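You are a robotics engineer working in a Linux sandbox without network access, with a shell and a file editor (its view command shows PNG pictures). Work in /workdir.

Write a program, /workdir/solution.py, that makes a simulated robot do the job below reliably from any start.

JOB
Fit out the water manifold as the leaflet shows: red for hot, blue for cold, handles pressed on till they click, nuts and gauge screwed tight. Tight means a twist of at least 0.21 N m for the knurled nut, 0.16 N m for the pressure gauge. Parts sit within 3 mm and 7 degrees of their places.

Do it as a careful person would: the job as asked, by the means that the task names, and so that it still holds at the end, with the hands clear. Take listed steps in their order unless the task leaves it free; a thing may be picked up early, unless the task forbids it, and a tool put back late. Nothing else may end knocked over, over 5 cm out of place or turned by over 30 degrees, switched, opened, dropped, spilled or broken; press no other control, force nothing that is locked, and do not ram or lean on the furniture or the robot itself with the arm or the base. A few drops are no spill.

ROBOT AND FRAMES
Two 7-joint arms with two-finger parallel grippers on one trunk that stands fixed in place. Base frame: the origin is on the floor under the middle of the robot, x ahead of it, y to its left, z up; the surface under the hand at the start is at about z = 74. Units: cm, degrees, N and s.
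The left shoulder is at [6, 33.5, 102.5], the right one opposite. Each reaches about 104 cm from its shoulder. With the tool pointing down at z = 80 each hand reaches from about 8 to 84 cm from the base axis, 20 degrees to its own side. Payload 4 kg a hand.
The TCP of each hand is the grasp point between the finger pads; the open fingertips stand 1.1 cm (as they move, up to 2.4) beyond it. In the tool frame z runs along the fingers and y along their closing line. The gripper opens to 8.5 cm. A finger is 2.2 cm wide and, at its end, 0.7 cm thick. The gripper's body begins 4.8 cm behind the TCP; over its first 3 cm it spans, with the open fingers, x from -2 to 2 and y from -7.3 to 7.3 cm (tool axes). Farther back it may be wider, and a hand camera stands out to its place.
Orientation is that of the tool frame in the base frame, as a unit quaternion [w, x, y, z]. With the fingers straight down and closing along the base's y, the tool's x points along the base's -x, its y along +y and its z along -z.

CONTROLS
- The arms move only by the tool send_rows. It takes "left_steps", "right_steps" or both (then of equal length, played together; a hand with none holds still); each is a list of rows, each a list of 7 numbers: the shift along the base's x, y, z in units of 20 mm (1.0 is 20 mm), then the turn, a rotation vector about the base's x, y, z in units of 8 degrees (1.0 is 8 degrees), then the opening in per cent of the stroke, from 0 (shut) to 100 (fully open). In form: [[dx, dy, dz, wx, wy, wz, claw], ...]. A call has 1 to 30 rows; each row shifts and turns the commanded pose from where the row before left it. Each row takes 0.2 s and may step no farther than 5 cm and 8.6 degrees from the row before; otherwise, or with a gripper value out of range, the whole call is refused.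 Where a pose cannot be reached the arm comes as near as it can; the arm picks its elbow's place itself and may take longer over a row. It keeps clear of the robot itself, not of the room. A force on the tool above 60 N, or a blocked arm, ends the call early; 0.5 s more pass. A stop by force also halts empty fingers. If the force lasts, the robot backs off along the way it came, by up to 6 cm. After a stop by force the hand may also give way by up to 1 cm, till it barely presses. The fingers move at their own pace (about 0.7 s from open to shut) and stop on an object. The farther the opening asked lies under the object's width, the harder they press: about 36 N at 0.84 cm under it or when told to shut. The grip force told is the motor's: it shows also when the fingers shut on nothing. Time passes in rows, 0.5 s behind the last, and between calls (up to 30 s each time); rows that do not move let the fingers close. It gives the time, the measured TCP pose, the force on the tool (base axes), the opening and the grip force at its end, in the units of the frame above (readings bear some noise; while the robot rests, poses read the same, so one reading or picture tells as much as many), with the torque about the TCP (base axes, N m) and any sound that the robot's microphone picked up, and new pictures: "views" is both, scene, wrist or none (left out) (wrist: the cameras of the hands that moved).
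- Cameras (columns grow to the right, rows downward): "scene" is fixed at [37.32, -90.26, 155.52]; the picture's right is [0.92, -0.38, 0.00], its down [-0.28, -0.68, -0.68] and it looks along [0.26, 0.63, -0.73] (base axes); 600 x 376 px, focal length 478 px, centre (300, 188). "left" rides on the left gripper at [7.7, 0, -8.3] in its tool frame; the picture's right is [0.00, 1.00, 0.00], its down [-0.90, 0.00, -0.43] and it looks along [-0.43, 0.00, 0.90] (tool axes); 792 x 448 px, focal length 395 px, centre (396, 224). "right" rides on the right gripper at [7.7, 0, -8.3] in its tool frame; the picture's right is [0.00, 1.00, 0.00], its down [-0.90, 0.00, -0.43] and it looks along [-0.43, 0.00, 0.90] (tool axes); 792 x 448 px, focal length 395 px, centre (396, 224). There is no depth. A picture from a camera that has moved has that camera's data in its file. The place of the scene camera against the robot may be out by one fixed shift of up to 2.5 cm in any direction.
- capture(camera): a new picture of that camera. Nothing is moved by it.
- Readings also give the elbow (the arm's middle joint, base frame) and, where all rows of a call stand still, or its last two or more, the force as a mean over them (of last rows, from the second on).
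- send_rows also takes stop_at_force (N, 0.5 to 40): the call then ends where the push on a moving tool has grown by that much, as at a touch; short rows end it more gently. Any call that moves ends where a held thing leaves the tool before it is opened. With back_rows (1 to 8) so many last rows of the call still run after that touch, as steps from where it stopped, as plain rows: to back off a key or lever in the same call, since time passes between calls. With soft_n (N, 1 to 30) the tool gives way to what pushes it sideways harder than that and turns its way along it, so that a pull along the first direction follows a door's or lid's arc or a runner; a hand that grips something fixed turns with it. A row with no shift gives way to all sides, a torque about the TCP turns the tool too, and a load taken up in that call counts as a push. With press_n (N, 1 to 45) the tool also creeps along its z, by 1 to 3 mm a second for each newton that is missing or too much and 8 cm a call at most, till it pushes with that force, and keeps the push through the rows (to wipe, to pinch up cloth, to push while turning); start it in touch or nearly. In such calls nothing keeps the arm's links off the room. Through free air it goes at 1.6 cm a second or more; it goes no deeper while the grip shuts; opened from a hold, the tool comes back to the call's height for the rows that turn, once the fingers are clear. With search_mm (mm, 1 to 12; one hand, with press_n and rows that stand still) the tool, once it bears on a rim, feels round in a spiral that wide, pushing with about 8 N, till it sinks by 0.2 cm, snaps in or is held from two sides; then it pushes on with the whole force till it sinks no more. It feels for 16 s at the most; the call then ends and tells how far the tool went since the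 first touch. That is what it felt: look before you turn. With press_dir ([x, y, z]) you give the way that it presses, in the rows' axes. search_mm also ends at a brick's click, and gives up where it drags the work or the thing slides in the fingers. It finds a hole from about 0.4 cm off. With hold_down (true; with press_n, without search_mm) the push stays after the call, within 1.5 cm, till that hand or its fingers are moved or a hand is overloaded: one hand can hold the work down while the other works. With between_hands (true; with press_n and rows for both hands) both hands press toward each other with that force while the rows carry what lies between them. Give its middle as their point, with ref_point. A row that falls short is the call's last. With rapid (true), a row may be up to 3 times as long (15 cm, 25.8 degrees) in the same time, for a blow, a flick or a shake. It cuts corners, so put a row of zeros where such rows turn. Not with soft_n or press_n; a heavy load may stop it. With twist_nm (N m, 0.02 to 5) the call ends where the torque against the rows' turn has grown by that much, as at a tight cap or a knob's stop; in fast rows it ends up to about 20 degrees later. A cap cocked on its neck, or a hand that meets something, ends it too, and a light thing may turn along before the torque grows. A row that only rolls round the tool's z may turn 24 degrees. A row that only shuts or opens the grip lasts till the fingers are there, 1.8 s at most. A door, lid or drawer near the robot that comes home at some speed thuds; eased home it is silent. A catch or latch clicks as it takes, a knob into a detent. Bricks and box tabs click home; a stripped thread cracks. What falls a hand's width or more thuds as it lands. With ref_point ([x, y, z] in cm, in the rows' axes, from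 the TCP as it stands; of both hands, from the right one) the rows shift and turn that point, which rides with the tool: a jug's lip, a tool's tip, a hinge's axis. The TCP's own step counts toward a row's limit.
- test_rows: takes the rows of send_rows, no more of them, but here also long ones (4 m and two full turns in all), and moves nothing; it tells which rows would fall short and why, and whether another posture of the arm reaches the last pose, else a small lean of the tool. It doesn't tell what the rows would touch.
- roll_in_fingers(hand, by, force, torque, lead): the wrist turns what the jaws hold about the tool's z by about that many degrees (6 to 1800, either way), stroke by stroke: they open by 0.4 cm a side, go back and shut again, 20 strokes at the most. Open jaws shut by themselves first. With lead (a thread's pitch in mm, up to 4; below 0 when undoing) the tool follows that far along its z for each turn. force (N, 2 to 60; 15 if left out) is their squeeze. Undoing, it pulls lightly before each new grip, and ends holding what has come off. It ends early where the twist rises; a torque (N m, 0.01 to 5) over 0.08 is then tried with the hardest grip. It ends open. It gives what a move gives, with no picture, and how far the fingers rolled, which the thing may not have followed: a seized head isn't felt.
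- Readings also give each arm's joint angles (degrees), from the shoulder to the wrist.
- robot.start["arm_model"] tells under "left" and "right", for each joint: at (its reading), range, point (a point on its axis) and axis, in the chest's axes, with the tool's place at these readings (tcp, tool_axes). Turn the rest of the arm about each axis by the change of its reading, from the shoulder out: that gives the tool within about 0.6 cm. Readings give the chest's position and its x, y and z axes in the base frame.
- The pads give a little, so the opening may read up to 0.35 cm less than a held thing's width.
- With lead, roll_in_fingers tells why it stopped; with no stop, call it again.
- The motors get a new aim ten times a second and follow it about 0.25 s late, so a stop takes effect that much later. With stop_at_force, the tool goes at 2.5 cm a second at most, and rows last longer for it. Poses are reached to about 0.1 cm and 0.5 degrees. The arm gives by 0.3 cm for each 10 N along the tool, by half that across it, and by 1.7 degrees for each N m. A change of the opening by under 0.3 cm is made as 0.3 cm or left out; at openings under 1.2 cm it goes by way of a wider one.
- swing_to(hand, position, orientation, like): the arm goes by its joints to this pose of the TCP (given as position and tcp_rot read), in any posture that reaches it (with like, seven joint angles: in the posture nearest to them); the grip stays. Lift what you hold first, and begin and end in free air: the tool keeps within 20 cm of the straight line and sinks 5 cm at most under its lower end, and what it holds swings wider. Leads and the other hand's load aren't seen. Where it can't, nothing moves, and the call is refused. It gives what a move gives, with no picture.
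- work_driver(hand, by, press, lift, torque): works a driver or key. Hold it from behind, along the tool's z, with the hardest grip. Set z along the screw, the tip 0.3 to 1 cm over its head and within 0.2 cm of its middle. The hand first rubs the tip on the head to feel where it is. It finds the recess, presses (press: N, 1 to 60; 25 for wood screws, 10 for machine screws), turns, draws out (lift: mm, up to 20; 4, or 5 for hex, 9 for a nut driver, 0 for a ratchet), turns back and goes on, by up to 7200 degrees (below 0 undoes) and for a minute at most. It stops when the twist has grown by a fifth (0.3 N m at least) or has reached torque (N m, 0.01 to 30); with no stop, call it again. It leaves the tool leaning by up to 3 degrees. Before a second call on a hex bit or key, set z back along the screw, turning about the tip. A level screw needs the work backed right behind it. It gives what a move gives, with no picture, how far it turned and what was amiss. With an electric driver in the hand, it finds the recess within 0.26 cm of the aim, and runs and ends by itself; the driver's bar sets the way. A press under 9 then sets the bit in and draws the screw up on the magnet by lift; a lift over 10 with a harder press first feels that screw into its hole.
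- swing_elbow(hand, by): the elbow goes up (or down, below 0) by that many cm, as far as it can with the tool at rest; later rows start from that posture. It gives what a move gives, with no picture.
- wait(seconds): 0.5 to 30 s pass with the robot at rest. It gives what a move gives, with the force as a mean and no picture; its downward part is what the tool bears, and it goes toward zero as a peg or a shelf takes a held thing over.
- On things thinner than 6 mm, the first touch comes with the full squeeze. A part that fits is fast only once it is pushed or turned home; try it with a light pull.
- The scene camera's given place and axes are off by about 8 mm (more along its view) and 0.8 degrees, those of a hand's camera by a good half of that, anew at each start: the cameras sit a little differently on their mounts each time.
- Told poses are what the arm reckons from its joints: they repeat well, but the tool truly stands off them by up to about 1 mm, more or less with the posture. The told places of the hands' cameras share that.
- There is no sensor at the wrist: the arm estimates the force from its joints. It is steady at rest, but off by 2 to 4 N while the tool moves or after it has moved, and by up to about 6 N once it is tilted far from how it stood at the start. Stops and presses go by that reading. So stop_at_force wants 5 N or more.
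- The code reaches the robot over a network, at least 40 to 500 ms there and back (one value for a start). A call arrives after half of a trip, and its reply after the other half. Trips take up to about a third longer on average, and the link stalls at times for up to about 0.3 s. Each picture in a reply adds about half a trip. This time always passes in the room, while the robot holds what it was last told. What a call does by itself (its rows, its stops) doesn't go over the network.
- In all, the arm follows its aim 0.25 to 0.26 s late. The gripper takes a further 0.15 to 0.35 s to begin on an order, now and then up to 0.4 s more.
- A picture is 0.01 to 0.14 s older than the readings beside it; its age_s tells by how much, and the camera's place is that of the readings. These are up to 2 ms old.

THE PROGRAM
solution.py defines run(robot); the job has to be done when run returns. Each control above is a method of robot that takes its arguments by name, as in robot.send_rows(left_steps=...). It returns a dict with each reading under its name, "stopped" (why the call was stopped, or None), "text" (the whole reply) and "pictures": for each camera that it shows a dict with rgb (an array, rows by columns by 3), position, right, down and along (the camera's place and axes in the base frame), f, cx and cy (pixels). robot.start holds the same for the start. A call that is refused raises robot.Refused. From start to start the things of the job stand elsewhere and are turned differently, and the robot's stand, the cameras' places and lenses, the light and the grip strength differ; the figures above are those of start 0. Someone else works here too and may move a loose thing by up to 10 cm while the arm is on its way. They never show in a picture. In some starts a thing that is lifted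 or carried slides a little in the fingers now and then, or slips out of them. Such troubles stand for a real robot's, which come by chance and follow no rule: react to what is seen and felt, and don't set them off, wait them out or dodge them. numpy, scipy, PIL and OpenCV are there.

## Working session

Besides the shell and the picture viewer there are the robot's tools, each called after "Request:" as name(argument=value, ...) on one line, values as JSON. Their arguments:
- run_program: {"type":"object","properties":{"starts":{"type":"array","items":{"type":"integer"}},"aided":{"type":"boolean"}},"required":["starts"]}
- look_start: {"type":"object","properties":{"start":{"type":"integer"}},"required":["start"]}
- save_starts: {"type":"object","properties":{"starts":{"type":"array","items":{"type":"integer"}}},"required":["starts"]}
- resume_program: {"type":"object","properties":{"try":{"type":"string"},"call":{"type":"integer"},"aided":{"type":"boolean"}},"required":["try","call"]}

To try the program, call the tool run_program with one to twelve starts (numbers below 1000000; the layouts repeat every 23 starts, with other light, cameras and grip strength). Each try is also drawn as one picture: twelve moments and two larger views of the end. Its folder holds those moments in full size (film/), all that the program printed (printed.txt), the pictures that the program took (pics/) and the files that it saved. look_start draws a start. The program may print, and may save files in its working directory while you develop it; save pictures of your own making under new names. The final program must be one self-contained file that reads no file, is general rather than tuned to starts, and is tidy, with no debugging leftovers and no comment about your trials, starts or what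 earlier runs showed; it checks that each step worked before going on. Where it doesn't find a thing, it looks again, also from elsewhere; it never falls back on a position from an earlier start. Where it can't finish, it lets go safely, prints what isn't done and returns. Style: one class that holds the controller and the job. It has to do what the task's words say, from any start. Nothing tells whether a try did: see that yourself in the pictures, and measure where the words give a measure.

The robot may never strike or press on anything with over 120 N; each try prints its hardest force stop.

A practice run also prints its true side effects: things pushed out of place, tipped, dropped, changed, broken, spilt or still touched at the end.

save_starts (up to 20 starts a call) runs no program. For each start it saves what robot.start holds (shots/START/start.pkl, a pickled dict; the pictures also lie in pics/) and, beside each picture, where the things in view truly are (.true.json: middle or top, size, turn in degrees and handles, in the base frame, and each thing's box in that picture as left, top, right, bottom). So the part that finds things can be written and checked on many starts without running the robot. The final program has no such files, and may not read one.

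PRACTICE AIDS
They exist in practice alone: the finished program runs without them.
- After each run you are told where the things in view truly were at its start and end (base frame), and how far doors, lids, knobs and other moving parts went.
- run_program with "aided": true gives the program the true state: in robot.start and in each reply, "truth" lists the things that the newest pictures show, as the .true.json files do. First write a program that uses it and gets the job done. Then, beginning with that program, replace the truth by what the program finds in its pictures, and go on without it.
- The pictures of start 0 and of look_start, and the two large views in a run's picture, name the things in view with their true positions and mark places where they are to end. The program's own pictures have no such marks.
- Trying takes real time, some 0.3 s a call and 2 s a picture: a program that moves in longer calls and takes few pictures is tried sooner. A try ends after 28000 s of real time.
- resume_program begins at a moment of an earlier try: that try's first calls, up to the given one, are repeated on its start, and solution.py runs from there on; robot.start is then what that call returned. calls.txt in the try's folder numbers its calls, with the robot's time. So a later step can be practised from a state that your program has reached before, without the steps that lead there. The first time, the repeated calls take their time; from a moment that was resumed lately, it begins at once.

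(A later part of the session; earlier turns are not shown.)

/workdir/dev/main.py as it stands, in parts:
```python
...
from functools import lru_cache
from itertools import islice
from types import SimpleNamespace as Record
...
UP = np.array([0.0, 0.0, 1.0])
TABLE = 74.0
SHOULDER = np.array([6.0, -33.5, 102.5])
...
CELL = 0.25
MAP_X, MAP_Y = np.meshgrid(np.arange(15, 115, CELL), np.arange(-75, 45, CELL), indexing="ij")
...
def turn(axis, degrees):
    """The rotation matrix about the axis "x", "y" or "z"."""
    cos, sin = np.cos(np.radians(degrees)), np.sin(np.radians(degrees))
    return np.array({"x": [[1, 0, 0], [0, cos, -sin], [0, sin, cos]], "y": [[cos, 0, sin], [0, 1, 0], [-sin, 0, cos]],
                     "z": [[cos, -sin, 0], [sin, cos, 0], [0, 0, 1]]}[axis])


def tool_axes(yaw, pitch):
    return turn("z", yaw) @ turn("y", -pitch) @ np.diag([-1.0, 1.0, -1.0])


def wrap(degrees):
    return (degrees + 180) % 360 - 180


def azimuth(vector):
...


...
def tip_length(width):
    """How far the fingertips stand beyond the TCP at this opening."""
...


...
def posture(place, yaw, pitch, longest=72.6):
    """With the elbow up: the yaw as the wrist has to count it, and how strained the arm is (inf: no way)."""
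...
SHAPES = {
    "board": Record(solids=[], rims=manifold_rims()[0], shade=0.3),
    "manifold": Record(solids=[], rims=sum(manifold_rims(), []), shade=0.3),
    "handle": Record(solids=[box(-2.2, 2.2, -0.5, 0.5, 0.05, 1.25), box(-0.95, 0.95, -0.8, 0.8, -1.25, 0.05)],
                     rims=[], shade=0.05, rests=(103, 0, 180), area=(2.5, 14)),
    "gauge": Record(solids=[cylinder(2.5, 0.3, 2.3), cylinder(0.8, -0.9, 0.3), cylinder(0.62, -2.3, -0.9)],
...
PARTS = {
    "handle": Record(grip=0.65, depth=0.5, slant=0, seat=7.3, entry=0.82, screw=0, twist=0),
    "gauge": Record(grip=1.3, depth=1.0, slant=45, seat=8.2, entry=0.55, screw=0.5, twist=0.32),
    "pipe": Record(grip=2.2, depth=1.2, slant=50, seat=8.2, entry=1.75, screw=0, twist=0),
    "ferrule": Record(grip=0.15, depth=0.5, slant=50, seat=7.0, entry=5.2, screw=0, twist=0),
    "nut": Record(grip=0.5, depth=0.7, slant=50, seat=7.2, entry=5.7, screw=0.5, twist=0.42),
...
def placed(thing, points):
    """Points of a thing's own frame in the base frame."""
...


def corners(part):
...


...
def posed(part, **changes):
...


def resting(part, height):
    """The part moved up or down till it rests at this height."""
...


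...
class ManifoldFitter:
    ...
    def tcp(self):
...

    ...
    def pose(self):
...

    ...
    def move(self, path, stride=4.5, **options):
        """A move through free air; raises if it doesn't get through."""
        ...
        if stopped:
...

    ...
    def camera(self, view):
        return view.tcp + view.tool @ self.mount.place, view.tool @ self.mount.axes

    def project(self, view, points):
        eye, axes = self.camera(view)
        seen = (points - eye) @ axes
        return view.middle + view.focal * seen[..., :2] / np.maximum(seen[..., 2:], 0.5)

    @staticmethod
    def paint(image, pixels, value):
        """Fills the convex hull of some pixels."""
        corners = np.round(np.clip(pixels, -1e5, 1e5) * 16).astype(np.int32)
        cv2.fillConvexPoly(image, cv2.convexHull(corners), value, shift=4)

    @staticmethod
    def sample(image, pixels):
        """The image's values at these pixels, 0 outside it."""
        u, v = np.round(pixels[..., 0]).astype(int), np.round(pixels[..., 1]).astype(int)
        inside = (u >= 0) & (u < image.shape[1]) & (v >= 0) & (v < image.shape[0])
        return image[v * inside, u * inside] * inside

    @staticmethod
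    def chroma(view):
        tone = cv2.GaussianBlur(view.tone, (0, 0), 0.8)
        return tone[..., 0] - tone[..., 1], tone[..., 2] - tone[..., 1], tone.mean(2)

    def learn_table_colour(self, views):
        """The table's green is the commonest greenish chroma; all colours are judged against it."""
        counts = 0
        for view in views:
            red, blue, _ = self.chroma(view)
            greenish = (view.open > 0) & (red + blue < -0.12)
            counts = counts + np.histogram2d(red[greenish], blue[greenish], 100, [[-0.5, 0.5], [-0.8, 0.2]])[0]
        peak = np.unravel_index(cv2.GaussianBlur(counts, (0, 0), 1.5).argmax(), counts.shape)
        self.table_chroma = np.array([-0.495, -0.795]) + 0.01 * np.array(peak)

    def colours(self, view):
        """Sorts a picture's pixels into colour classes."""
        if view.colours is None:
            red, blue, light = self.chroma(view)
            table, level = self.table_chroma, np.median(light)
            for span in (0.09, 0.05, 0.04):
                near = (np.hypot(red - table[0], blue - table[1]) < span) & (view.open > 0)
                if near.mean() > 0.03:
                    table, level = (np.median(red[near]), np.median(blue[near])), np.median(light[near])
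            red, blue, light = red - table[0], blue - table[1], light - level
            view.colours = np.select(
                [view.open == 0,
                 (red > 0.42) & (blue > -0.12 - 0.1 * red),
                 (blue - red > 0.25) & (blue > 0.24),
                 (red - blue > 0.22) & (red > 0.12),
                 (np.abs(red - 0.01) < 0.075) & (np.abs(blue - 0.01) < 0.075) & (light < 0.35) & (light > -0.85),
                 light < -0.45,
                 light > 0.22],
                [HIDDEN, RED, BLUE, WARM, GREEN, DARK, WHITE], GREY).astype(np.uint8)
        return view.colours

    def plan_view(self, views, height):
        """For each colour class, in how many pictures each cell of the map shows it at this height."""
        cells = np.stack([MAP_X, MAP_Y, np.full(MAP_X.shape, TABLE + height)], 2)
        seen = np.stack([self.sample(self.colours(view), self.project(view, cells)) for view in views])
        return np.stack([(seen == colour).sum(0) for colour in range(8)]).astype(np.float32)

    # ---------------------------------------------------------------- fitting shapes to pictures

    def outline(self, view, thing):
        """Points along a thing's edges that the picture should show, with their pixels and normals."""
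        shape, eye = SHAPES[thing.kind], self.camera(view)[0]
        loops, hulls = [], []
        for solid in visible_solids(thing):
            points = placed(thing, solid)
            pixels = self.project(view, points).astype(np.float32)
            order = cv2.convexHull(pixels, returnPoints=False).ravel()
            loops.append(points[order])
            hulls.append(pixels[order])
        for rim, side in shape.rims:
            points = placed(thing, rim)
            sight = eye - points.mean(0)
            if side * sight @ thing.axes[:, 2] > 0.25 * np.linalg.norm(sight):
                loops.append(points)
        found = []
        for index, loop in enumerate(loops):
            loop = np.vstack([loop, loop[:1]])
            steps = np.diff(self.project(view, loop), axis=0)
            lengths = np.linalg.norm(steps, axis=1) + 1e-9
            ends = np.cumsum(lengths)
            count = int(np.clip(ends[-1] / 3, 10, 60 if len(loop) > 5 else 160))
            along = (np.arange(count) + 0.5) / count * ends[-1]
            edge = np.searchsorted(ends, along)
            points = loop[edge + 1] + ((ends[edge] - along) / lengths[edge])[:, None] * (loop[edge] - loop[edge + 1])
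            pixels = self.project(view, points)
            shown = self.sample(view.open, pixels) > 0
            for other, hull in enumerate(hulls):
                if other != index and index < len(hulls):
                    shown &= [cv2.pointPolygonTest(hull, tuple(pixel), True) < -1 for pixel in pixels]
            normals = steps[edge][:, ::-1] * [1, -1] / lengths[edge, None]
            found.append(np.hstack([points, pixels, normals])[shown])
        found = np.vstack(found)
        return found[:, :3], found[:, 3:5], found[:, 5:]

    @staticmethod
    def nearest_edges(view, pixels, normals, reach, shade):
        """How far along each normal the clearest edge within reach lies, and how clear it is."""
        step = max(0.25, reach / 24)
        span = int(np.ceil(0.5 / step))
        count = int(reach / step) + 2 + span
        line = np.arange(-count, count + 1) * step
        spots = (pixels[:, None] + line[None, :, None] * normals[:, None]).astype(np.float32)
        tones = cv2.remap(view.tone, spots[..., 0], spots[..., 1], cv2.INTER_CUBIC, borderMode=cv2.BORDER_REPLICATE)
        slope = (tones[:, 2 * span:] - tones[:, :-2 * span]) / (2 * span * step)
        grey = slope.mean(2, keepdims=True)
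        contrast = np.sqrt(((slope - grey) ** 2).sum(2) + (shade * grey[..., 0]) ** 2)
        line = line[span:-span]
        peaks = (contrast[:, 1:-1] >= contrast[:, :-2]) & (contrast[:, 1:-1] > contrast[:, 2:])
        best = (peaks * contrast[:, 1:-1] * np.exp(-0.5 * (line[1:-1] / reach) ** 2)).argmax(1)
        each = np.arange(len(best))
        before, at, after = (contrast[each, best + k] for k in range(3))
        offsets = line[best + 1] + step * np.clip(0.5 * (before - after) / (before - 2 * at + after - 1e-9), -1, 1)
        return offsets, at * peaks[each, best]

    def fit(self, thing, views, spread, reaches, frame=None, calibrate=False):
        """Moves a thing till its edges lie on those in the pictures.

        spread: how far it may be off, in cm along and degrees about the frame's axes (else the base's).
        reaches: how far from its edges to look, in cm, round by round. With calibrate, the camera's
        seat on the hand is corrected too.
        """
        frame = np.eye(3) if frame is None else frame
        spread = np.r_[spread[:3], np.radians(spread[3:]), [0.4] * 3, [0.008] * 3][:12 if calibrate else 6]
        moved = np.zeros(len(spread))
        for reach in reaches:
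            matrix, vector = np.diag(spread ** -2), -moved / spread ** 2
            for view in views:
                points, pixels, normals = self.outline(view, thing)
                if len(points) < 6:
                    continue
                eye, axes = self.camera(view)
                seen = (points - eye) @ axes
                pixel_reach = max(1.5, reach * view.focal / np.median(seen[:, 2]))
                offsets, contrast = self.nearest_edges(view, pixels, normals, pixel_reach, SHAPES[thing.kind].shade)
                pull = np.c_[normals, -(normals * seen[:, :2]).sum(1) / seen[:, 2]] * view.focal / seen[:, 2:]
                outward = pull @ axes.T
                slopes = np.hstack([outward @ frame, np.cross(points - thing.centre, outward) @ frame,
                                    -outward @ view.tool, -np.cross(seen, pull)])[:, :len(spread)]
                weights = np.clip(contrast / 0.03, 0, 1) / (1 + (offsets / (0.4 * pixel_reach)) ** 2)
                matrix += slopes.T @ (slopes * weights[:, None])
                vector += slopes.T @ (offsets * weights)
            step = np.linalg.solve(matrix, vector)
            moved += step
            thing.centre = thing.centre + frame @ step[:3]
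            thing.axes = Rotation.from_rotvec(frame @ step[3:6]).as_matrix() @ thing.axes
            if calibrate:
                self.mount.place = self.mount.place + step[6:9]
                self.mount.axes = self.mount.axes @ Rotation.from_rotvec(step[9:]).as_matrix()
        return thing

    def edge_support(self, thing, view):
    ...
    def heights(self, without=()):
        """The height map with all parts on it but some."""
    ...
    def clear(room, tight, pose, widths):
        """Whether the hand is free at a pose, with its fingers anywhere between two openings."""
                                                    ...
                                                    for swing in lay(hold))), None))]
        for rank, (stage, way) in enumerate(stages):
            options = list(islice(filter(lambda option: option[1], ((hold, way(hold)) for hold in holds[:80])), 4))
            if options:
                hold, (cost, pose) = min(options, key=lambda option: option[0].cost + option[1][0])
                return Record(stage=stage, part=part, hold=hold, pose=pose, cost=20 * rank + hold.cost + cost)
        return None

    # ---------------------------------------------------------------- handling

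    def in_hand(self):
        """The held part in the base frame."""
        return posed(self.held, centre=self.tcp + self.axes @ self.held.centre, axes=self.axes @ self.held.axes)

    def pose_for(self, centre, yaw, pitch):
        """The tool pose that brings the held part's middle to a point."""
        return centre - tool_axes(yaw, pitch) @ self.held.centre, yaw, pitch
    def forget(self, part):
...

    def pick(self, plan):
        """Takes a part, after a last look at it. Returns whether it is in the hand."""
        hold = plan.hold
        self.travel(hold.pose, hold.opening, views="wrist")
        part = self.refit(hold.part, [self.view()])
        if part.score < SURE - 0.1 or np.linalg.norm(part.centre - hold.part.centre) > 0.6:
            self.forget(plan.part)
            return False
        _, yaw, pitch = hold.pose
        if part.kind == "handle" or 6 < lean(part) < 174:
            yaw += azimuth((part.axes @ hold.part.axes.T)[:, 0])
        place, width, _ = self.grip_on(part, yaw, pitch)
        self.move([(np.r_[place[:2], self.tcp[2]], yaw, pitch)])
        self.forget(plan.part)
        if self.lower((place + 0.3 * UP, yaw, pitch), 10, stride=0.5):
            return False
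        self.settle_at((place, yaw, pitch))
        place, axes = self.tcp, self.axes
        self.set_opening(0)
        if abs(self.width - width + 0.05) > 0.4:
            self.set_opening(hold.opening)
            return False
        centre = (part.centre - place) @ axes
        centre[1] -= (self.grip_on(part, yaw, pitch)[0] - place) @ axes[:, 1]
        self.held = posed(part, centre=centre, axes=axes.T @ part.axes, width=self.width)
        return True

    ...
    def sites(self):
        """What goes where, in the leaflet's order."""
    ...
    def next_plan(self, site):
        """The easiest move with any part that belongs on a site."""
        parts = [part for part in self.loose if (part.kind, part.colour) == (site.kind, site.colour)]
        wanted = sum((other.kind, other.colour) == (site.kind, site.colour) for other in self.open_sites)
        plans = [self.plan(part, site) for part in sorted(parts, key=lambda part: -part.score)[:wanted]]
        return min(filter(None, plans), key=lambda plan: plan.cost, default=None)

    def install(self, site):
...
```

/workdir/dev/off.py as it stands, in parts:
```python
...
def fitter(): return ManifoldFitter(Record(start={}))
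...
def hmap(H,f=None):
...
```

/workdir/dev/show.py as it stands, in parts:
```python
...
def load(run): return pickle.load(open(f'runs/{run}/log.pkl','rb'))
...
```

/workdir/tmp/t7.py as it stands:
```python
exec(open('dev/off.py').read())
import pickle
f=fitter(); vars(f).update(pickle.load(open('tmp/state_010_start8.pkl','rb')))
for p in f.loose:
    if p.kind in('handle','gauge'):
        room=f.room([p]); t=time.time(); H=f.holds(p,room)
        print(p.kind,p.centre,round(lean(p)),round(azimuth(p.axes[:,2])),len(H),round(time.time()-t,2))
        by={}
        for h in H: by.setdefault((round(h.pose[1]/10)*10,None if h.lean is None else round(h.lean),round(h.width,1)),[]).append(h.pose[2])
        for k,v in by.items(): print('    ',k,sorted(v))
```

```bash
cd /workdir && cat tmp/tr.py | head -20; ls shots/0 shots/0/pics; python - <<'E'
import json,glob,numpy as np
for s in range(23):
    T={}
    for f in glob.glob(f'shots/{s}/pics/*.true.json'):
        d=json.load(open(f)); d=d if isinstance(d,list) else d.get('things',d)
        for t in d: T[(t['name'],tuple(t['centre']))]=t
    far=[(t['name'].split()[-1],t['centre'][:2],t['tilt'],round(np.hypot(t['centre'][0]-6,t['centre'][1]+33.5))) for t in T.values() if np.hypot(t['centre'][0]-6,t['centre'][1]+33.5)>84]
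    odd=[(t['name'].split()[-1],t['tilt']) for t in T.values() if t['tilt'] not in(0,103) or ('handle' in t['name'] and t['tilt']!=103)]
    print(s,[t['centre'][:2] for t in T.values() if 'manif' in t['name']],far,odd)
E
```

```text
import json
for s in range(23):
    seen={}
    for c in ['scene','right','left']:
        d=json.load(open(f'shots/{s}/pics/000_{c}.true.json'))
        for t in d['things']:
            seen[(t['name'],tuple(t['centre']))]=t
    print('---',s,len(seen))
    for k in sorted(seen):
        t=seen[k]
        if 'handle' in k[0]: print('  ',k,t['yaw'],t['tilt'],{a:b for a,b in t.items() if a not in('name','centre','yaw','tilt','box','size','foot_top_z')})
    for n in sorted(set(k[0] for k in seen)):
        if 'handle' not in n: print('  ',n,[(k[1],seen[k]['tilt']) for k in sorted(seen) if k[0]==n])
shots/0:
pics
start.pkl

shots/0/pics:
000_left.json
000_left.png
000_left.true.json
000_right.json
000_right.png
000_right.true.json
000_scene.json
000_scene.png
000_scene.true.json
0 [] [('handle', [89.1, -57.0], 103, 86)] []
1 [] [] []
2 [] [] []
3 [] [] []
4 [] [] []
5 [] [] []
6 [] [('ferrule', [89.9, -44.3], 0, 85)] []
7 [] [('nut', [83.5, 14.6], 0, 91)] []
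8 [] [] []
9 [] [] []
10 [] [] []
11 [] [] []
12 [] [] []
13 [] [] []
14 [] [] []
15 [] [('nut', [80.3, 10.7], 0, 86)] []
16 [] [('nut', [85.8, 5.7], 0, 89)] []
17 [] [] []
18 [] [('handle', [91.2, -41.0], 103, 86)] []
19 [] [('nut', [84.9, 10.4], 0, 90)] []
20 [] [] []
21 [] [] []
22 [] [('nut', [78.7, 13.2], 0, 86)] []
```

```bash
cd /workdir && python - <<'E'
s=open('dev/main.py').read()
a=s.index('    @staticmethod\n    def grip_on'); b=s.index('    # ---------------------------------------------------------------- handling')
new='''    @staticmethod
    def grip_on(part, yaw, pitch, aside=0.0):
        """Where the tool has to be to take a part with this yaw and pitch, and how wide the part is there.

        aside: for a handle, how far along its bar from the hub.
        """
        axes, kind = tool_axes(yaw, pitch), PARTS[part.kind]
        crosswise = abs(part.axes[:, 2] @ axes[:, 1]) < 0.2
        solid = placed(part, SHAPES[part.kind].solids[0]) if crosswise or aside else corners(part)
        spans = (solid - part.centre) @ axes[:, 1]
        if crosswise or aside:
            point = placed(part, np.array([aside, 0, kind.grip]))
        else:
            point = part.centre + axes[:, 1] * (spans.max() + spans.min()) / 2
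        sin, cos = abs(np.sin(np.radians(pitch))), np.cos(np.radians(pitch))
        depth = kind.depth if pitch == 0 and lean(part) < 10 else max(kind.depth, 0.9)
        share = min(1.0, (point[2] - corners(part)[:, 2].min() - 0.15) / (depth * cos + 1.1 * sin))
        width = np.ptp(spans)
        inside = np.array([np.sign(pitch) * 1.1 * (1 - share), 0, tip_length(width) - share * depth])
        return point - axes @ inside, width, crosswise and not aside

    def holds(self, part, room):
        """The ways in which the hand can take a part where it is, easiest first."""
        upright = lean(part) < 6 or lean(part) > 174
        pitches = (0, -8, -16, -24, -32, -39, -45, -50, -54, -58, 8, 16, 24, 32, 39, 45)
        if part.kind == "handle":
            bar = azimuth(part.axes[:, 0])
            grips = [*product(bar + np.arange(0, 360, 90), pitches, [0]), *product((bar, bar + 180), [0], (-2.35, 2.35))]
        else:
            grips = [*product(np.arange(0, 360, 15) if upright else azimuth(part.axes[:, 2]) + np.arange(0, 360, 90),
                              pitches, [0])]
        ways = [part]
        if part.kind in ("pipe", "ferrule"):
            ways = [way for way in (part, posed(part, axes=part.axes @ turn("x", 180))) if lean(way) < 174]
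        found = []
        for way, (yaw, pitch, aside) in product(ways, grips):
            place, width, crosswise = self.grip_on(way, yaw, pitch, aside)
            yaw, strain = posture(place, yaw, pitch)
            if width > 7.4 or strain + posture(place + 5 * UP, yaw, pitch, 73.2)[1] == np.inf:
                continue
            for tight, play in enumerate((1.6, 0.9)):
                if self.clear(room, tight, (place, yaw, pitch), (width, width + play)):
                    ahead = turn("z", yaw)[:, 0] @ way.axes[:, 2]
                    found.append(Record(
                        part=way, pose=(place, yaw, pitch), aside=aside, width=width, opening=width + play,
                        lean=np.degrees(np.arctan2(ahead, way.axes[2, 2])) if crosswise else None,
                        cost=strain + 1.5 * tight + abs(aside) + abs(pitch) / 16 + abs(yaw - self.yaw) / 300))
                    break
        return sorted(found, key=lambda hold: hold.cost)

    @staticmethod
    def carried(hold, yaw, pitch, centre):
        """The tool pose that brings a held part's middle to a point, and the part as it is there."""
        swing = tool_axes(yaw, pitch) @ tool_axes(*hold.pose[1:]).T
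        return ((centre + swing @ (hold.pose[0] - hold.part.centre), yaw, pitch),
                posed(hold.part, centre=centre, axes=swing @ hold.part.axes))

    def way_onto(self, site, hold, room):
        """The best tool pose for fitting a part straight from a hold, with its cost, or None."""
        if hold.lean is None:
            return None
        pitch = hold.pose[2] + hold.lean
        if abs(pitch) > PARTS[site.kind].slant + 1 or site.kind == "handle" and hold.width > 2:
            return None
        options = []
        for yaw in azimuth(self.manifold.axes[:, 0]) + np.arange(0, 360, 180 if site.kind == "handle" else 15):
            (place, _, _), _ = self.carried(hold, yaw, pitch, site.centre)
            yaw, strain = posture(place, yaw, pitch)
            strain += posture(place + UP * (PARTS[site.kind].entry + 2.5), yaw, pitch, 73.0)[1]
            for tight in (0, 1):
                if strain < np.inf and self.clear(room, tight, (place, yaw, pitch), (hold.width, hold.width + 0.9)):
                    options.append((strain / 2 + 1.5 * tight + abs(yaw - 180) / 120, yaw, place))
                    break
        cost, yaw, place = min(options, key=lambda option: option[0], default=(None,) * 3)
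        return None if cost is None else (cost, (place, yaw, pitch))

    def free_spots(self, room, start, end):
        """Bare places on the table within easy reach, handiest between two points first."""
        bare = (self.table & (room[1] < TABLE + 0.1)).astype(np.uint8)
        radius = cv2.distanceTransform(bare, cv2.DIST_L2, 5) * CELL
        spots = np.stack([MAP_X, MAP_Y, np.full(MAP_X.shape, TABLE)], 2)
        reach = np.linalg.norm((spots - SHOULDER)[..., :2], axis=2)
        cost = (np.linalg.norm(spots - start, axis=2) + np.linalg.norm(spots - end, axis=2)) / 6 - np.minimum(radius, 8)
        cost[(radius < 3.5) | (reach < 30) | (reach > 66)] = np.inf
        chosen = []
        while len(chosen) < 40 and cost.min() < np.inf:
            chosen.append(spots[np.unravel_index(cost.argmin(), cost.shape)])
            cost[np.linalg.norm(spots - chosen[-1], axis=2) < 4] = np.inf
        return chosen

    def ways_down(self, hold, swing, spots, room):
        """Tool poses that set a part down on bare places after pitching it by an angle: cost, pose, part."""
        pitch = hold.pose[2] + swing
        if not -60 < pitch < 51:
            return
        ways = [self.carried(hold, yaw, pitch, resting(self.carried(hold, yaw, pitch, 0 * UP)[1], 0).centre)
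                for yaw in range(0, 360, 20)]
        for spot in spots:
            options = []
            for (offset, yaw, _), part in ways:
                yaw, strain = posture(spot + offset, yaw, pitch)
                if strain < 2 and self.clear(room, 0, (spot + offset, yaw, pitch), (hold.width, hold.width + 1.2)):
                    options.append((strain + abs(yaw - hold.pose[1]) / 200, (spot + offset, yaw, pitch),
                                    posed(part, centre=spot + part.centre)))
            yield from sorted(options, key=lambda option: option[0])

    def plan(self, part, site, stage):
        """A move for a part: "fit" it, "stand" it up, or "lay" it where it can be stood up."""
        room = self.room([part])
        mates = [other for other in self.fitted if np.linalg.norm((other.centre - site.centre)[:2]) < 1.5]
        site_room = self.room([part, *mates])
        spots = [] if stage == "fit" else self.free_spots(room, part.centre, site.centre)

        def can_be_fitted(then):
            return any(self.way_onto(site, hold, site_room) for hold in self.holds(then, room)[:12])

        def can_be_righted(then):
            return any(hold.lean is not None and -60 < hold.pose[2] + hold.lean < 51 and hold.pose[2] <= 0
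                       for hold in self.holds(then, room))

        def way(hold):
            if stage == "fit":
                return self.way_onto(site, hold, site_room)
            if stage == "stand":
                swings = [] if hold.lean is None or part.kind == "pipe" else [hold.lean]
                useful, patience = can_be_fitted, 6
            else:
                side = SHAPES[part.kind].rests[0] or 90
                swings = [0] if lean(part) < 115 or hold.lean is None else [hold.lean - side, hold.lean + side]
                useful, patience = can_be_righted, 100
            ways = (found for swing in swings for found in self.ways_down(hold, wrap(swing), spots, room))
            return next(((cost, pose) for cost, pose, then in islice(ways, patience) if useful(then)), None)

        tries = ((hold, way(hold)) for hold in self.holds(part, room)[:80])
        options = list(islice((option for option in tries if option[1]), 4 if stage == "fit" else 2))
        if not options:
            return None
        hold, (cost, pose) = min(options, key=lambda option: option[0].cost + option[1][0])
        return Record(stage=stage, part=part, hold=hold, pose=pose, cost=hold.cost + cost)

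'''
s=s[:a]+new+s[b:]
s=s.replace("from itertools import islice","from itertools import islice, product")
s=s.replace('''        plans = [self.plan(part, site) for part in sorted(parts, key=lambda part: -part.score)[:wanted]]
        return min(filter(None, plans), key=lambda plan: plan.cost, default=None)
''','''        parts = sorted(parts, key=lambda part: -part.score)[:wanted]
        for stage in ("fit", "stand", "lay"):
            plans = [plan for part in parts if (plan := self.plan(part, site, stage))]
            if plans:
                return min(plans, key=lambda plan: plan.cost)
        return None
''')
s=s.replace("place, width, _ = self.grip_on(part, yaw, pitch)\n        self.move([(np.r_","place, width, _ = self.grip_on(part, yaw, pitch, hold.aside)\n        self.move([(np.r_")
s=s.replace("(self.grip_on(part, yaw, pitch)[0] - place) @ axes[:, 1]","(self.grip_on(part, yaw, pitch, hold.aside)[0] - place) @ axes[:, 1]")
s=s.replace('''def tool_axes(yaw, pitch):
''','''@lru_cache(maxsize=4096)
def tool_axes(yaw, pitch):
''')
open('dev/main.py','w').write(s)
E
cat > tmp/t6.py <<'E'
exec(open('dev/off.py').read())
import pickle
def dry(f,quiet=False):
    f.open_sites=f.sites(); out=[]
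    for site in list(f.open_sites):
        for k in range(4):
            t=time.time(); p=f.next_plan(site)
            if p is None: print(site.kind,'NO PLAN',[q.centre.round() for q in f.loose if q.kind==site.kind]); break
            if not quiet: print(site.kind,p.stage,p.part.centre[:2].round(),np.round(p.hold.pose[1:]),p.hold.aside,'->',p.pose[0][:2].round(),np.round(p.pose[1:]),round(p.cost,1),round(time.time()-t,1))
            out.append(f"{site.kind[0]}{p.stage[0]}{p.hold.pose[2]:.0f}/{p.pose[2]:.0f}")
            f.forget(p.part); f.yaw=p.pose[1]
            if p.stage=='fit': f.fitted.append(site); break
            sw=tool_axes(*p.pose[1:])@tool_axes(*p.hold.pose[1:]).T
            f.loose.append(posed(p.hold.part,centre=p.pose[0]+sw@(p.hold.part.centre-p.hold.pose[0]),axes=sw@p.hold.part.axes))
        f.open_sites=[o for o in f.open_sites if o is not site]
    if quiet: print(' '.join(out))
if __name__=='__main__':
  for r in ('010_start8','010_start14'):
    f=fitter(); vars(f).update(pickle.load(open(f'tmp/state_{r}.pkl','rb'))); dry(f)
E
python tmp/t6.py
```

```text
handle stand [ 42. -51.] [107.  45.] 0 -> [ 61. -54.] [ 60. -58.] 4.8 0.5
handle fit [ 60. -56.] [150.   0.] 0 -> [ 73. -18.] [180.  -0.] 0.8 0.0
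handle stand [ 66. -48.] [13. 45.] 0 -> [ 64. -54.] [240. -58.] 7.6 0.2
handle fit [ 65. -52.] [150.   0.] 0 -> [ 73. -24.] [180.   0.] 0.4 0.0
handle stand [ 56. -27.] [286.  45.] 0 -> [ 64. -54.] [240. -58.] 5.0 0.5
handle fit [ 65. -52.] [150.   0.] 0 -> [ 73. -33.] [180.  -0.] 0.3 0.0
handle lay [ 62. -42.] [144.   0.] -2.35 -> [ 53. -40.] [180.   0.] 2.7 0.4
handle stand [ 56. -39.] [90. 45.] 0 -> [ 63. -53.] [240. -58.] 5.6 0.2
handle fit [ 64. -52.] [150.   0.] 0 -> [ 73. -39.] [180.  -0.] 0.3 0.0
gauge lay [91. -0.] [173. -54.] 0 -> [53. -6.] [120. -54.] 7.8 0.4
gauge fit [53. -6.] [120.  45.] 0 -> [ 77. -28.] [150. -45.] 3.7 0.0
pipe fit [61. -1.] [150.   0.] 0 -> [ 67. -18.] [180.  -0.] 0.1 0.1
pipe fit [70. -1.] [180.  -8.] 0 -> [ 67. -24.] [180.  -8.] 0.5 0.1
pipe fit [66. -1.] [180.   0.] 0 -> [ 67. -33.] [180.  -0.] 0.0 0.1
pipe fit [75. -1.] [195. -16.] 0 -> [ 67. -39.] [180. -16.] 1.1 0.1
ferrule fit [ 55. -49.] [180.   0.] 0 -> [ 67. -18.] [180.   0.] 0.0 0.3
ferrule fit [ 68. -61.] [180.   0.] 0 -> [ 67. -24.] [180.  -0.] 0.0 0.2
ferrule fit [ 74. -52.] [180.  -8.] 0 -> [ 68. -33.] [180.  -8.] 0.5 0.1
ferrule fit [ 82. -46.] [150. -16.] 0 -> [ 67. -39.] [180. -16.] 1.2 0.0
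nut fit [67. -8.] [180.   0.] 0 -> [ 67. -18.] [225.  -0.] 0.4 0.3
nut fit [53.  2.] [225.   0.] 0 -> [ 67. -24.] [225.  -0.] 0.4 0.2
nut fit [ 58. -11.] [225.   0.] 0 -> [ 67. -33.] [225.  -0.] 0.4 0.2
nut fit [ 57. -17.] [225.   0.] 0 -> [ 67. -39.] [135.   0.] 0.4 0.1
handle stand [ 52. -45.] [34. 45.] 0 -> [ 62. -52.] [260. -58.] 6.0 0.5
handle fit [ 62. -50.] [170.   0.] 0 -> [ 63. -13.] [180.   0.] 0.3 0.0
handle lay [ 73. -48.] [149.   0.] 0 -> [ 70. -48.] [220.   0.] 0.5 0.6
handle stand [ 70. -48.] [40. 45.] 0 -> [ 69. -49.] [240. -58.] 5.9 0.2
handle fit [ 70. -48.] [150.   0.] 0 -> [ 63. -19.] [180.  -0.] 0.3 0.0
handle stand [ 38. -46.] [154.  45.] 0 -> [ 62. -52.] [260. -58.] 5.0 0.4
handle fit [ 62. -50.] [170.   0.] 0 -> [ 63. -28.] [180.   0.] 0.3 0.0
handle NO PLAN [array([ 88., -49.,  75.])]
gauge lay [ 76. -11.] [182.  -8.] 0 -> [ 46. -11.] [280.  -8.] 1.8 0.6
gauge fit [ 46. -12.] [100. -45.] 0 -> [ 68. -24.] [105.  45.] 6.6 0.0
pipe fit [61.  4.] [165.   0.] 0 -> [ 58. -13.] [180.   0.] 0.2 0.2
pipe fit [51.  4.] [180.   0.] 0 -> [ 58. -19.] [180.  -0.] 0.0 0.1
pipe fit [56.  4.] [180.   0.] 0 -> [ 58. -28.] [180.   0.] 0.0 0.1
pipe fit [66.  4.] [180.  -8.] 0 -> [ 57. -34.] [180.  -8.] 0.5 0.1
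ferrule fit [ 51. -50.] [180.   0.] 0 -> [ 58. -13.] [180.   0.] 0.0 0.3
ferrule fit [ 54. -55.] [180.   0.] 0 -> [ 58. -19.] [180.   0.] 0.0 0.2
ferrule fit [ 47. -21.] [165.   0.] 0 -> [ 58. -28.] [180.   0.] 0.1 0.2
ferrule fit [ 59. -41.] [90.  8.] 0 -> [ 57. -34.] [180.   8.] 0.9 0.1
nut fit [54. -3.] [180.   0.] 0 -> [ 58. -13.] [225.  -0.] 0.4 0.3
nut fit [46. -3.] [225.   0.] 0 -> [ 58. -19.] [225.  -0.] 0.4 0.2
nut fit [44.  5.] [180.   0.] 0 -> [ 58. -28.] [225.   0.] 0.6 0.2
nut fit [ 51. -29.] [195.  -8.] 0 -> [ 57. -34.] [210.  -8.] 1.9 0.1
```

```bash
cd /workdir && sed -i "s/state_010_start8/state_010_start14/" tmp/t7.py && python tmp/t7.py | tail -22; python - <<'E'
exec(open('dev/off.py').read())
import pickle
ims=[]
for r in ('010_start8','010_start14'):
    f=fitter(); vars(f).update(pickle.load(open(f'tmp/state_{r}.pkl','rb'))); ims.append(hmap(f.heights(),f))
cv2.imwrite('tmp/v.png',np.hstack(ims))
E
```

```text
     (60, None, np.float64(2.7)) [-24, -16, -8, 0, 8, 16]
     (240, None, np.float64(1.4)) [0, 0]
     (60, None, np.float64(1.4)) [0, 0]
handle [ 73.08 -47.72  74.79] 103 149 35 0.01
     (150, 103, np.float64(4.4)) [-39, -32, -24, -16, -8, 0, 8]
     (240, None, np.float64(2.7)) [-58, -54, -50, -45, -39, -32, -24, -16, -8, 0, 8, 16]
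     (60, None, np.float64(2.7)) [-16, -8, 0, 8, 16, 24, 32, 39, 45]
     (240, None, np.float64(1.4)) [0, 0]
     (60, None, np.float64(1.4)) [0, 0]
     (330, -103, np.float64(4.4)) [24, 32, 39]
gauge [ 75.79 -11.33  76.5 ] 90 2 4 0.01
     (180, -90, np.float64(5.0)) [-32, -24, -16, -8]
handle [ 52.33 -44.61  74.79] 103 -146 40 0.01
     (210, 103, np.float64(4.4)) [-32, -24, -16, -8, 0, 8, 16, 24]
     (120, None, np.float64(2.7)) [-32, -24, -16, -8, 0, 8, 16, 24, 32, 39, 45]
     (30, -103, np.float64(4.4)) [-16, -8, 0, 8, 16, 24, 32, 39, 45]
     (300, None, np.float64(2.7)) [-8, 0, 8, 16, 24, 32, 39, 45]
     (120, None, np.float64(1.4)) [0, 0]
     (300, None, np.float64(1.4)) [0, 0]
handle [ 88.16 -48.79  74.79] 103 -120 0 0.01
gauge [82.83 27.01 76.5 ] 90 -159 0 0.0
gauge [52.32 31.85 76.3 ] 0 5 0 0.03
```

View /workdir/tmp/v.png

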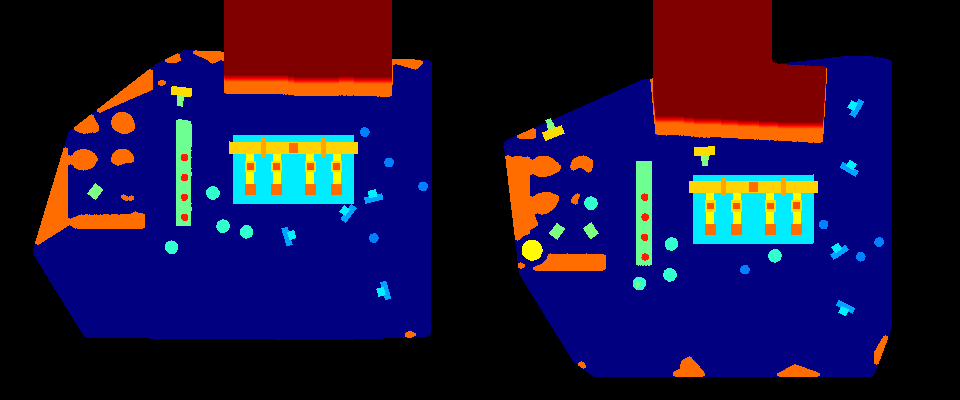

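```bash
cd /workdir && python - <<'E'
s=open('dev/main.py').read()
old=s[s.index('        if part.kind == "handle":\n            bar = azimuth'):s.index('        ways = [part]\n')]
new='''        round_part = upright and part.kind != "handle"
        square = 0.0 if round_part else azimuth(part.axes[:, 0 if part.kind == "handle" else 2])
        grips = [*product(square + np.arange(0, 360, 15), pitches, [0])]
        if part.kind == "handle":
            grips += product((square, square + 180), [0], (-2.35, 2.35))
'''
s=s.replace(old,new)
s=s.replace('''                    ahead = turn("z", yaw)[:, 0] @ way.axes[:, 2]
                    found.append(Record(
                        part=way, pose=(place, yaw, pitch), aside=aside, width=width, opening=width + play,
                        lean=np.degrees(np.arctan2(ahead, way.axes[2, 2])) if crosswise else None,
                        cost=strain + 1.5 * tight + abs(aside) + abs(pitch) / 16 + abs(yaw - self.yaw) / 300))
''','''                    ahead = turn("z", yaw)[:, 0] @ way.axes[:, 2]
                    skew = 0 if round_part else round(abs((yaw - square + 45) % 90 - 45))
                    found.append(Record(
                        part=way, pose=(place, yaw, pitch), aside=aside, skew=skew, width=width, opening=width + play,
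                        lean=np.degrees(np.arctan2(ahead, way.axes[2, 2])) if crosswise and not skew else None,
                        cost=strain + 1.5 * tight + abs(aside) + 3 * (skew > 0) + skew / 10 + abs(pitch) / 16
                        + abs(yaw - self.yaw) / 300))
''')
s=s.replace('''        if abs(self.width - width + 0.05) > 0.4:
''','''        if not (0.8 if hold.skew else width - 0.45) < self.width < width + 0.35:
''')
s=s.replace("tries = ((hold, way(hold)) for hold in self.holds(part, room)[:80])","tries = ((hold, way(hold)) for hold in self.holds(part, room)[:12 if stage == \"lay\" else None])")
open('dev/main.py','w').write(s)
E
python tmp/t6.py | grep -E "handle|gauge"
cat > dev/d2.py <<'E'


import pickle, traceback, time
class Tap:
    def __init__(s, robot): s.r=robot; s.start=robot.start; s.calls=[]; s.tag=''
    def __getattr__(s, name):
        def call(**kw):
            out=getattr(s.r,name)(**kw)
            s.calls.append(dict(name=name,tag=s.tag,kw={k:(len(v) if k.endswith('steps') else v) for k,v in kw.items()},**{k:v for k,v in out.items() if k not in('pictures','text') and not k.startswith(('left','chest'))}))
            return out
        return call
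class Dbg(ManifoldFitter):
    def say(s,*a):
        s.notes.append(f"[{len(s.robot.calls)} t{s.reading.get('time',0):.0f} v{len(s.log)}] "+' '.join(str(x) for x in a))
    def make_view(s,picture,tcp,width):
        last=s.robot.calls[-1]
        p=dict(picture); p['jpg']=cv2.imencode('.jpg',p.pop('rgb'),[cv2.IMWRITE_JPEG_QUALITY,97,cv2.IMWRITE_JPEG_SAMPLING_FACTOR,cv2.IMWRITE_JPEG_SAMPLING_FACTOR_444])[1]
        s.log.append(dict(p,tcp=tcp,w=width,name=s.robot.tag,truth=last.get('truth'),J=s.reading['right_joint angles'],held=s.held and posed(s.held),call=len(s.robot.calls),
                          loose=[posed(q) for q in s.loose],fitted=[posed(q) for q in s.fitted]))
        return super().make_view(picture,tcp,width)
def brief(x):
    if isinstance(x,Record):
        if hasattr(x,'stage'): return f"<{x.stage} {brief(x.part)} hold{np.round(x.hold.pose[1:])} sk{x.hold.skew} as{x.hold.aside} -> {x.pose[0].round(1)}{np.round(x.pose[1:])}>"
        if hasattr(x,'kind'): return f"{x.kind}{x.centre.round(2)} l{lean(x):.0f}"+(f" s{x.score:.2f}" if hasattr(x,'score') else '')
        return '..'
    if isinstance(x,np.ndarray): return str(x.round(2))
    if isinstance(x,(tuple,list)): return '('+','.join(brief(y) for y in x[:4])+')'
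    if isinstance(x,(float,np.floating)): return f"{x:.2f}"
    return str(x)
def traced(name):
    def method(s,*a,**k):
        tag,s.robot.tag=s.robot.tag,name
        try: out=getattr(ManifoldFitter,name)(s,*a,**k)
        except Exception as e: s.say(name,brief(a),'RAISED',repr(e)[:200]); raise
        finally: s.robot.tag=tag
        s.say(name,brief(a) if name not in QUIET else '','=>',brief(out),'| tcp',s.tcp.round(2),'w',s.width)
        return out
    setattr(Dbg,name,method)
QUIET=('pick','set_down','put_on','screw','check_hold','refresh')
for n in TRACE if 'TRACE' in globals() else ('study_scene','next_plan','pick','set_down','put_on','press','check_hold','screw','look_around','look_everywhere','install','check_site','take_off','inspect'):
    if hasattr(ManifoldFitter,n): traced(n)
def run(robot):
    np.set_printoptions(suppress=True,linewidth=200)
    f=Dbg(Tap(robot)); f.log=[]; f.notes=[]
    try: f.run()
    except Exception: f.notes.append(traceback.format_exc()); print(traceback.format_exc()[-400:])
    finally:
        open('notes.txt','w').write('\n'.join(f.notes))
        pickle.dump(f.log,open('log.pkl','wb')); pickle.dump(f.robot.calls,open('calls.pkl','wb'))
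        pickle.dump({k:v for k,v in vars(f).items() if k not in('robot','log','notes','reading')},open('state.pkl','wb'))
E
cat dev/main.py dev/d2.py > solution.py; cat dev/show.py; python -c "import solution"
```

```text
handle stand [ 42. -51.] [107.  45.] 0 -> [ 61. -54.] [ 60. -58.] 4.8 0.7
handle fit [ 60. -56.] [150.   0.] 0 -> [ 73. -18.] [180.  -0.] 0.8 0.1
handle stand [ 66. -48.] [13. 45.] 0 -> [ 64. -54.] [240. -58.] 7.6 0.3
handle fit [ 65. -52.] [150.   0.] 0 -> [ 73. -24.] [180.   0.] 0.4 0.1
handle stand [ 56. -27.] [286.  45.] 0 -> [ 64. -54.] [240. -58.] 5.0 0.6
handle fit [ 65. -52.] [150.   0.] 0 -> [ 73. -33.] [180.  -0.] 0.3 0.1
handle lay [ 62. -42.] [144.   0.] -2.35 -> [ 53. -40.] [180.   0.] 2.7 0.9
handle stand [ 56. -39.] [90. 45.] 0 -> [ 63. -53.] [240. -58.] 5.6 0.4
handle fit [ 64. -52.] [150.   0.] 0 -> [ 73. -39.] [180.  -0.] 0.3 0.1
gauge lay [91. -0.] [173. -54.] 0 -> [53. -6.] [120. -54.] 7.8 0.7
gauge fit [53. -6.] [120.  45.] 0 -> [ 77. -28.] [150. -45.] 3.7 0.1
handle stand [ 52. -45.] [34. 45.] 0 -> [ 62. -52.] [260. -58.] 6.0 0.6
handle fit [ 62. -50.] [170.   0.] 0 -> [ 63. -13.] [180.   0.] 0.3 0.1
handle lay [ 73. -48.] [149.   0.] 0 -> [ 70. -48.] [220.   0.] 0.5 1.5
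handle stand [ 70. -48.] [40. 45.] 0 -> [ 69. -49.] [240. -58.] 5.9 0.4
handle fit [ 70. -48.] [150.   0.] 0 -> [ 63. -19.] [180.  -0.] 0.3 0.1
handle stand [ 38. -46.] [154.  45.] 0 -> [ 62. -52.] [260. -58.] 5.0 0.6
handle fit [ 62. -50.] [170.   0.] 0 -> [ 63. -28.] [180.   0.] 0.3 0.1
handle lay [ 88. -49.] [180. -24.] 0 -> [ 70. -48.] [200. -24.] 8.5 0.7
handle stand [ 70. -48.] [80. 45.] 0 -> [ 69. -49.] [240. -58.] 6.2 0.4
handle fit [ 70. -48.] [150.   0.] 0 -> [ 63. -34.] [180.   0.] 0.3 0.1
gauge lay [ 76. -11.] [182.  -8.] 0 -> [ 46. -11.] [280.  -8.] 1.8 1.5
gauge fit [ 46. -12.] [100. -45.] 0 -> [ 68. -24.] [105.  45.] 6.6 0.1
import sys,pickle,cv2,numpy as np
def load(run): return pickle.load(open(f'runs/{run}/log.pkl','rb'))
def mont(ims,cols,out='tmp/v.png',scale=1):
    h=max(i.shape[0] for i in ims); w=max(i.shape[1] for i in ims)
    ims=[cv2.copyMakeBorder(i,0,h-i.shape[0],0,w-i.shape[1],0) for i in ims]
    while len(ims)%cols: ims.append(np.zeros_like(ims[0]))
    m=np.vstack([np.hstack(ims[i:i+cols]) for i in range(0,len(ims),cols)])
    if scale!=1: m=cv2.resize(m,None,fx=scale,fy=scale,interpolation=cv2.INTER_CUBIC if scale>1 else cv2.INTER_AREA)
    cv2.imwrite(out,m)
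if __name__=='__main__':
    L=load(sys.argv[1]); idx=eval(sys.argv[2]); cols=int(sys.argv[3]); sc=float(sys.argv[4]) if len(sys.argv)>4 else 1
    crop=eval(sys.argv[5]) if len(sys.argv)>5 else None
    ims=[]
    for i in idx:
        im=L[i]['rgb'][:,:,::-1].copy()
        if crop: im=im[crop[1]:crop[3],crop[0]:crop[2]].copy()
        cv2.putText(im,str(i)+' '+L[i].get('name',''),(3,12),0,0.45,(0,255,255),1); ims.append(im)
    mont(ims,cols,scale=sc)
```

```bash
cd /workdir && df -h . | tail -1; du -sh runs; python - <<'E'
s=open('dev/show.py').read()
s=s.replace("def load(run): return pickle.load(open(f'runs/{run}/log.pkl','rb'))","""import glob
def path(run): return (glob.glob(f'runs/{run}')+glob.glob(f'runs/*_start{run}'))[-1] if '_' in str(run) else sorted(glob.glob(f'runs/*_start{run}'))[-1]
class Lazy(dict):
    def __missing__(s,k):
        if k=='rgb': return cv2.imdecode(s['jpg'],1)
        raise KeyError(k)
def load(run): return [Lazy(p) for p in pickle.load(open(f'{path(run)}/log.pkl','rb'))]""")
open('dev/show.py','w').write(s)
E
```

```text
/dev/vda        252G  2.1G   80G   3% /
577M	runs
```

Request:
run_program(starts=[1], aided=true)

```text
start 1: the program ran to its end; ended at 1215 s after 402 calls; force stops 0; side effects: none; picture: runs/013_start1/film.png
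truly, at the start (base frame, cm): red pipe middle [50.5, 3.7, 78.1], turned -90.0 degrees; ferrule middle [42.1, -41.6, 74.5], turned 13.0 degrees; red pipe middle [60.5, 3.7, 78.1], turned -90.0 degrees; ferrule middle [52.5, -44.0, 74.5], turned -36.0 degrees; blue pipe middle [65.5, 3.7, 78.1], turned -90.0 degrees; ferrule middle [66.3, -44.4, 74.5], turned 70.0 degrees; blue pipe middle [55.5, 3.7, 78.1], turned -90.0 degrees; ferrule middle [50.2, -19.8, 74.5], turned 45.0 degrees; knurled nut middle [56.6, 10.9, 75.2], turned -39.0 degrees; red valve handle middle [87.9, -49.5, 74.8], turned -86.0 degrees; knurled nut middle [50.4, -38.1, 75.2], turned 159.0 degrees; red valve handle middle [72.7, -48.3, 74.8], turned -72.0 degrees; knurled nut middle [73.8, -34.2, 75.2], turned 103.0 degrees; blue valve handle middle [42.3, -53.8, 74.8], turned 10.0 degrees; knurled nut middle [73.2, -23.9, 75.2], turned 160.0 degrees; blue valve handle middle [56.4, -48.3, 74.8], turned 89.0 degrees
truly, at the end (base frame, cm): red pipe middle [57.5, -19.3, 82.2], turned -86.0 degrees; ferrule middle [57.4, -27.8, 81.0], turned 17.0 degrees; red pipe middle [57.5, -12.7, 82.2], turned -90.0 degrees; blue pipe middle [57.6, -34.3, 82.2], turned -88.0 degrees; blue pipe middle [57.5, -27.7, 82.2], turned -65.0 degrees; ferrule middle [57.6, -34.3, 81.0], turned 75.0 degrees; knurled nut middle [57.5, -12.7, 80.7], turned -10.0 degrees; red valve handle middle [63.3, -19.3, 81.3], turned -90.0 degrees; knurled nut middle [46.4, -30.4, 75.2], turned -4.0 degrees; red valve handle middle [63.3, -12.7, 81.3], turned -90.0 degrees; knurled nut middle [57.5, -19.3, 80.7], turned 128.0 degrees; blue valve handle middle [63.3, -34.3, 81.3], turned -90.0 degrees; knurled nut middle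 [73.2, -23.9, 75.2], turned 160.0 degrees; blue valve handle middle [63.3, -27.7, 81.3], turned -90.0 degrees; pressure gauge middle [68.0, -23.5, 81.7], turned 161.0 degrees; manifold leaflet middle [88.2, -21.5, 87.3], turned -94.0 degrees
nut: stopped in row 6 (right hand): the held thing left the tool; the commanded pose is now the measured one
nut: out of reach
nut: out of reach
nut: out of reach
nut: out of reach
nut: out of reach
nut: out of reach
nut: out of reach
nut: out of reach
nut: out of reach
nut: out of reach
nut: out of reach
nut: out of reach
nut: out of reach
nut: out of reach
nut: out of reach
nut: out of reach
nut: out of reach
nut: out of reach
nut: out of reach
nut: out of reach
Traceback (most recent call last):
  File "solution.py", line 1269, in run
    try: f.run()
         ~~~~~^^
  File "solution.py", line 1218, in run
    self.travel((np.array([45.0, -40.0, 100.0]), 180.0, 0.0), 8.5)
    ~~~~~~~~~~~^^^^^^^^^^^^^^^^^^^^^^^^^^^^^^^^^^^^^^^^^^^^^^^^^^^
  File "solution.py", line 407, in travel
    raise RuntimeError(stopped)
RuntimeError: out of reach
```

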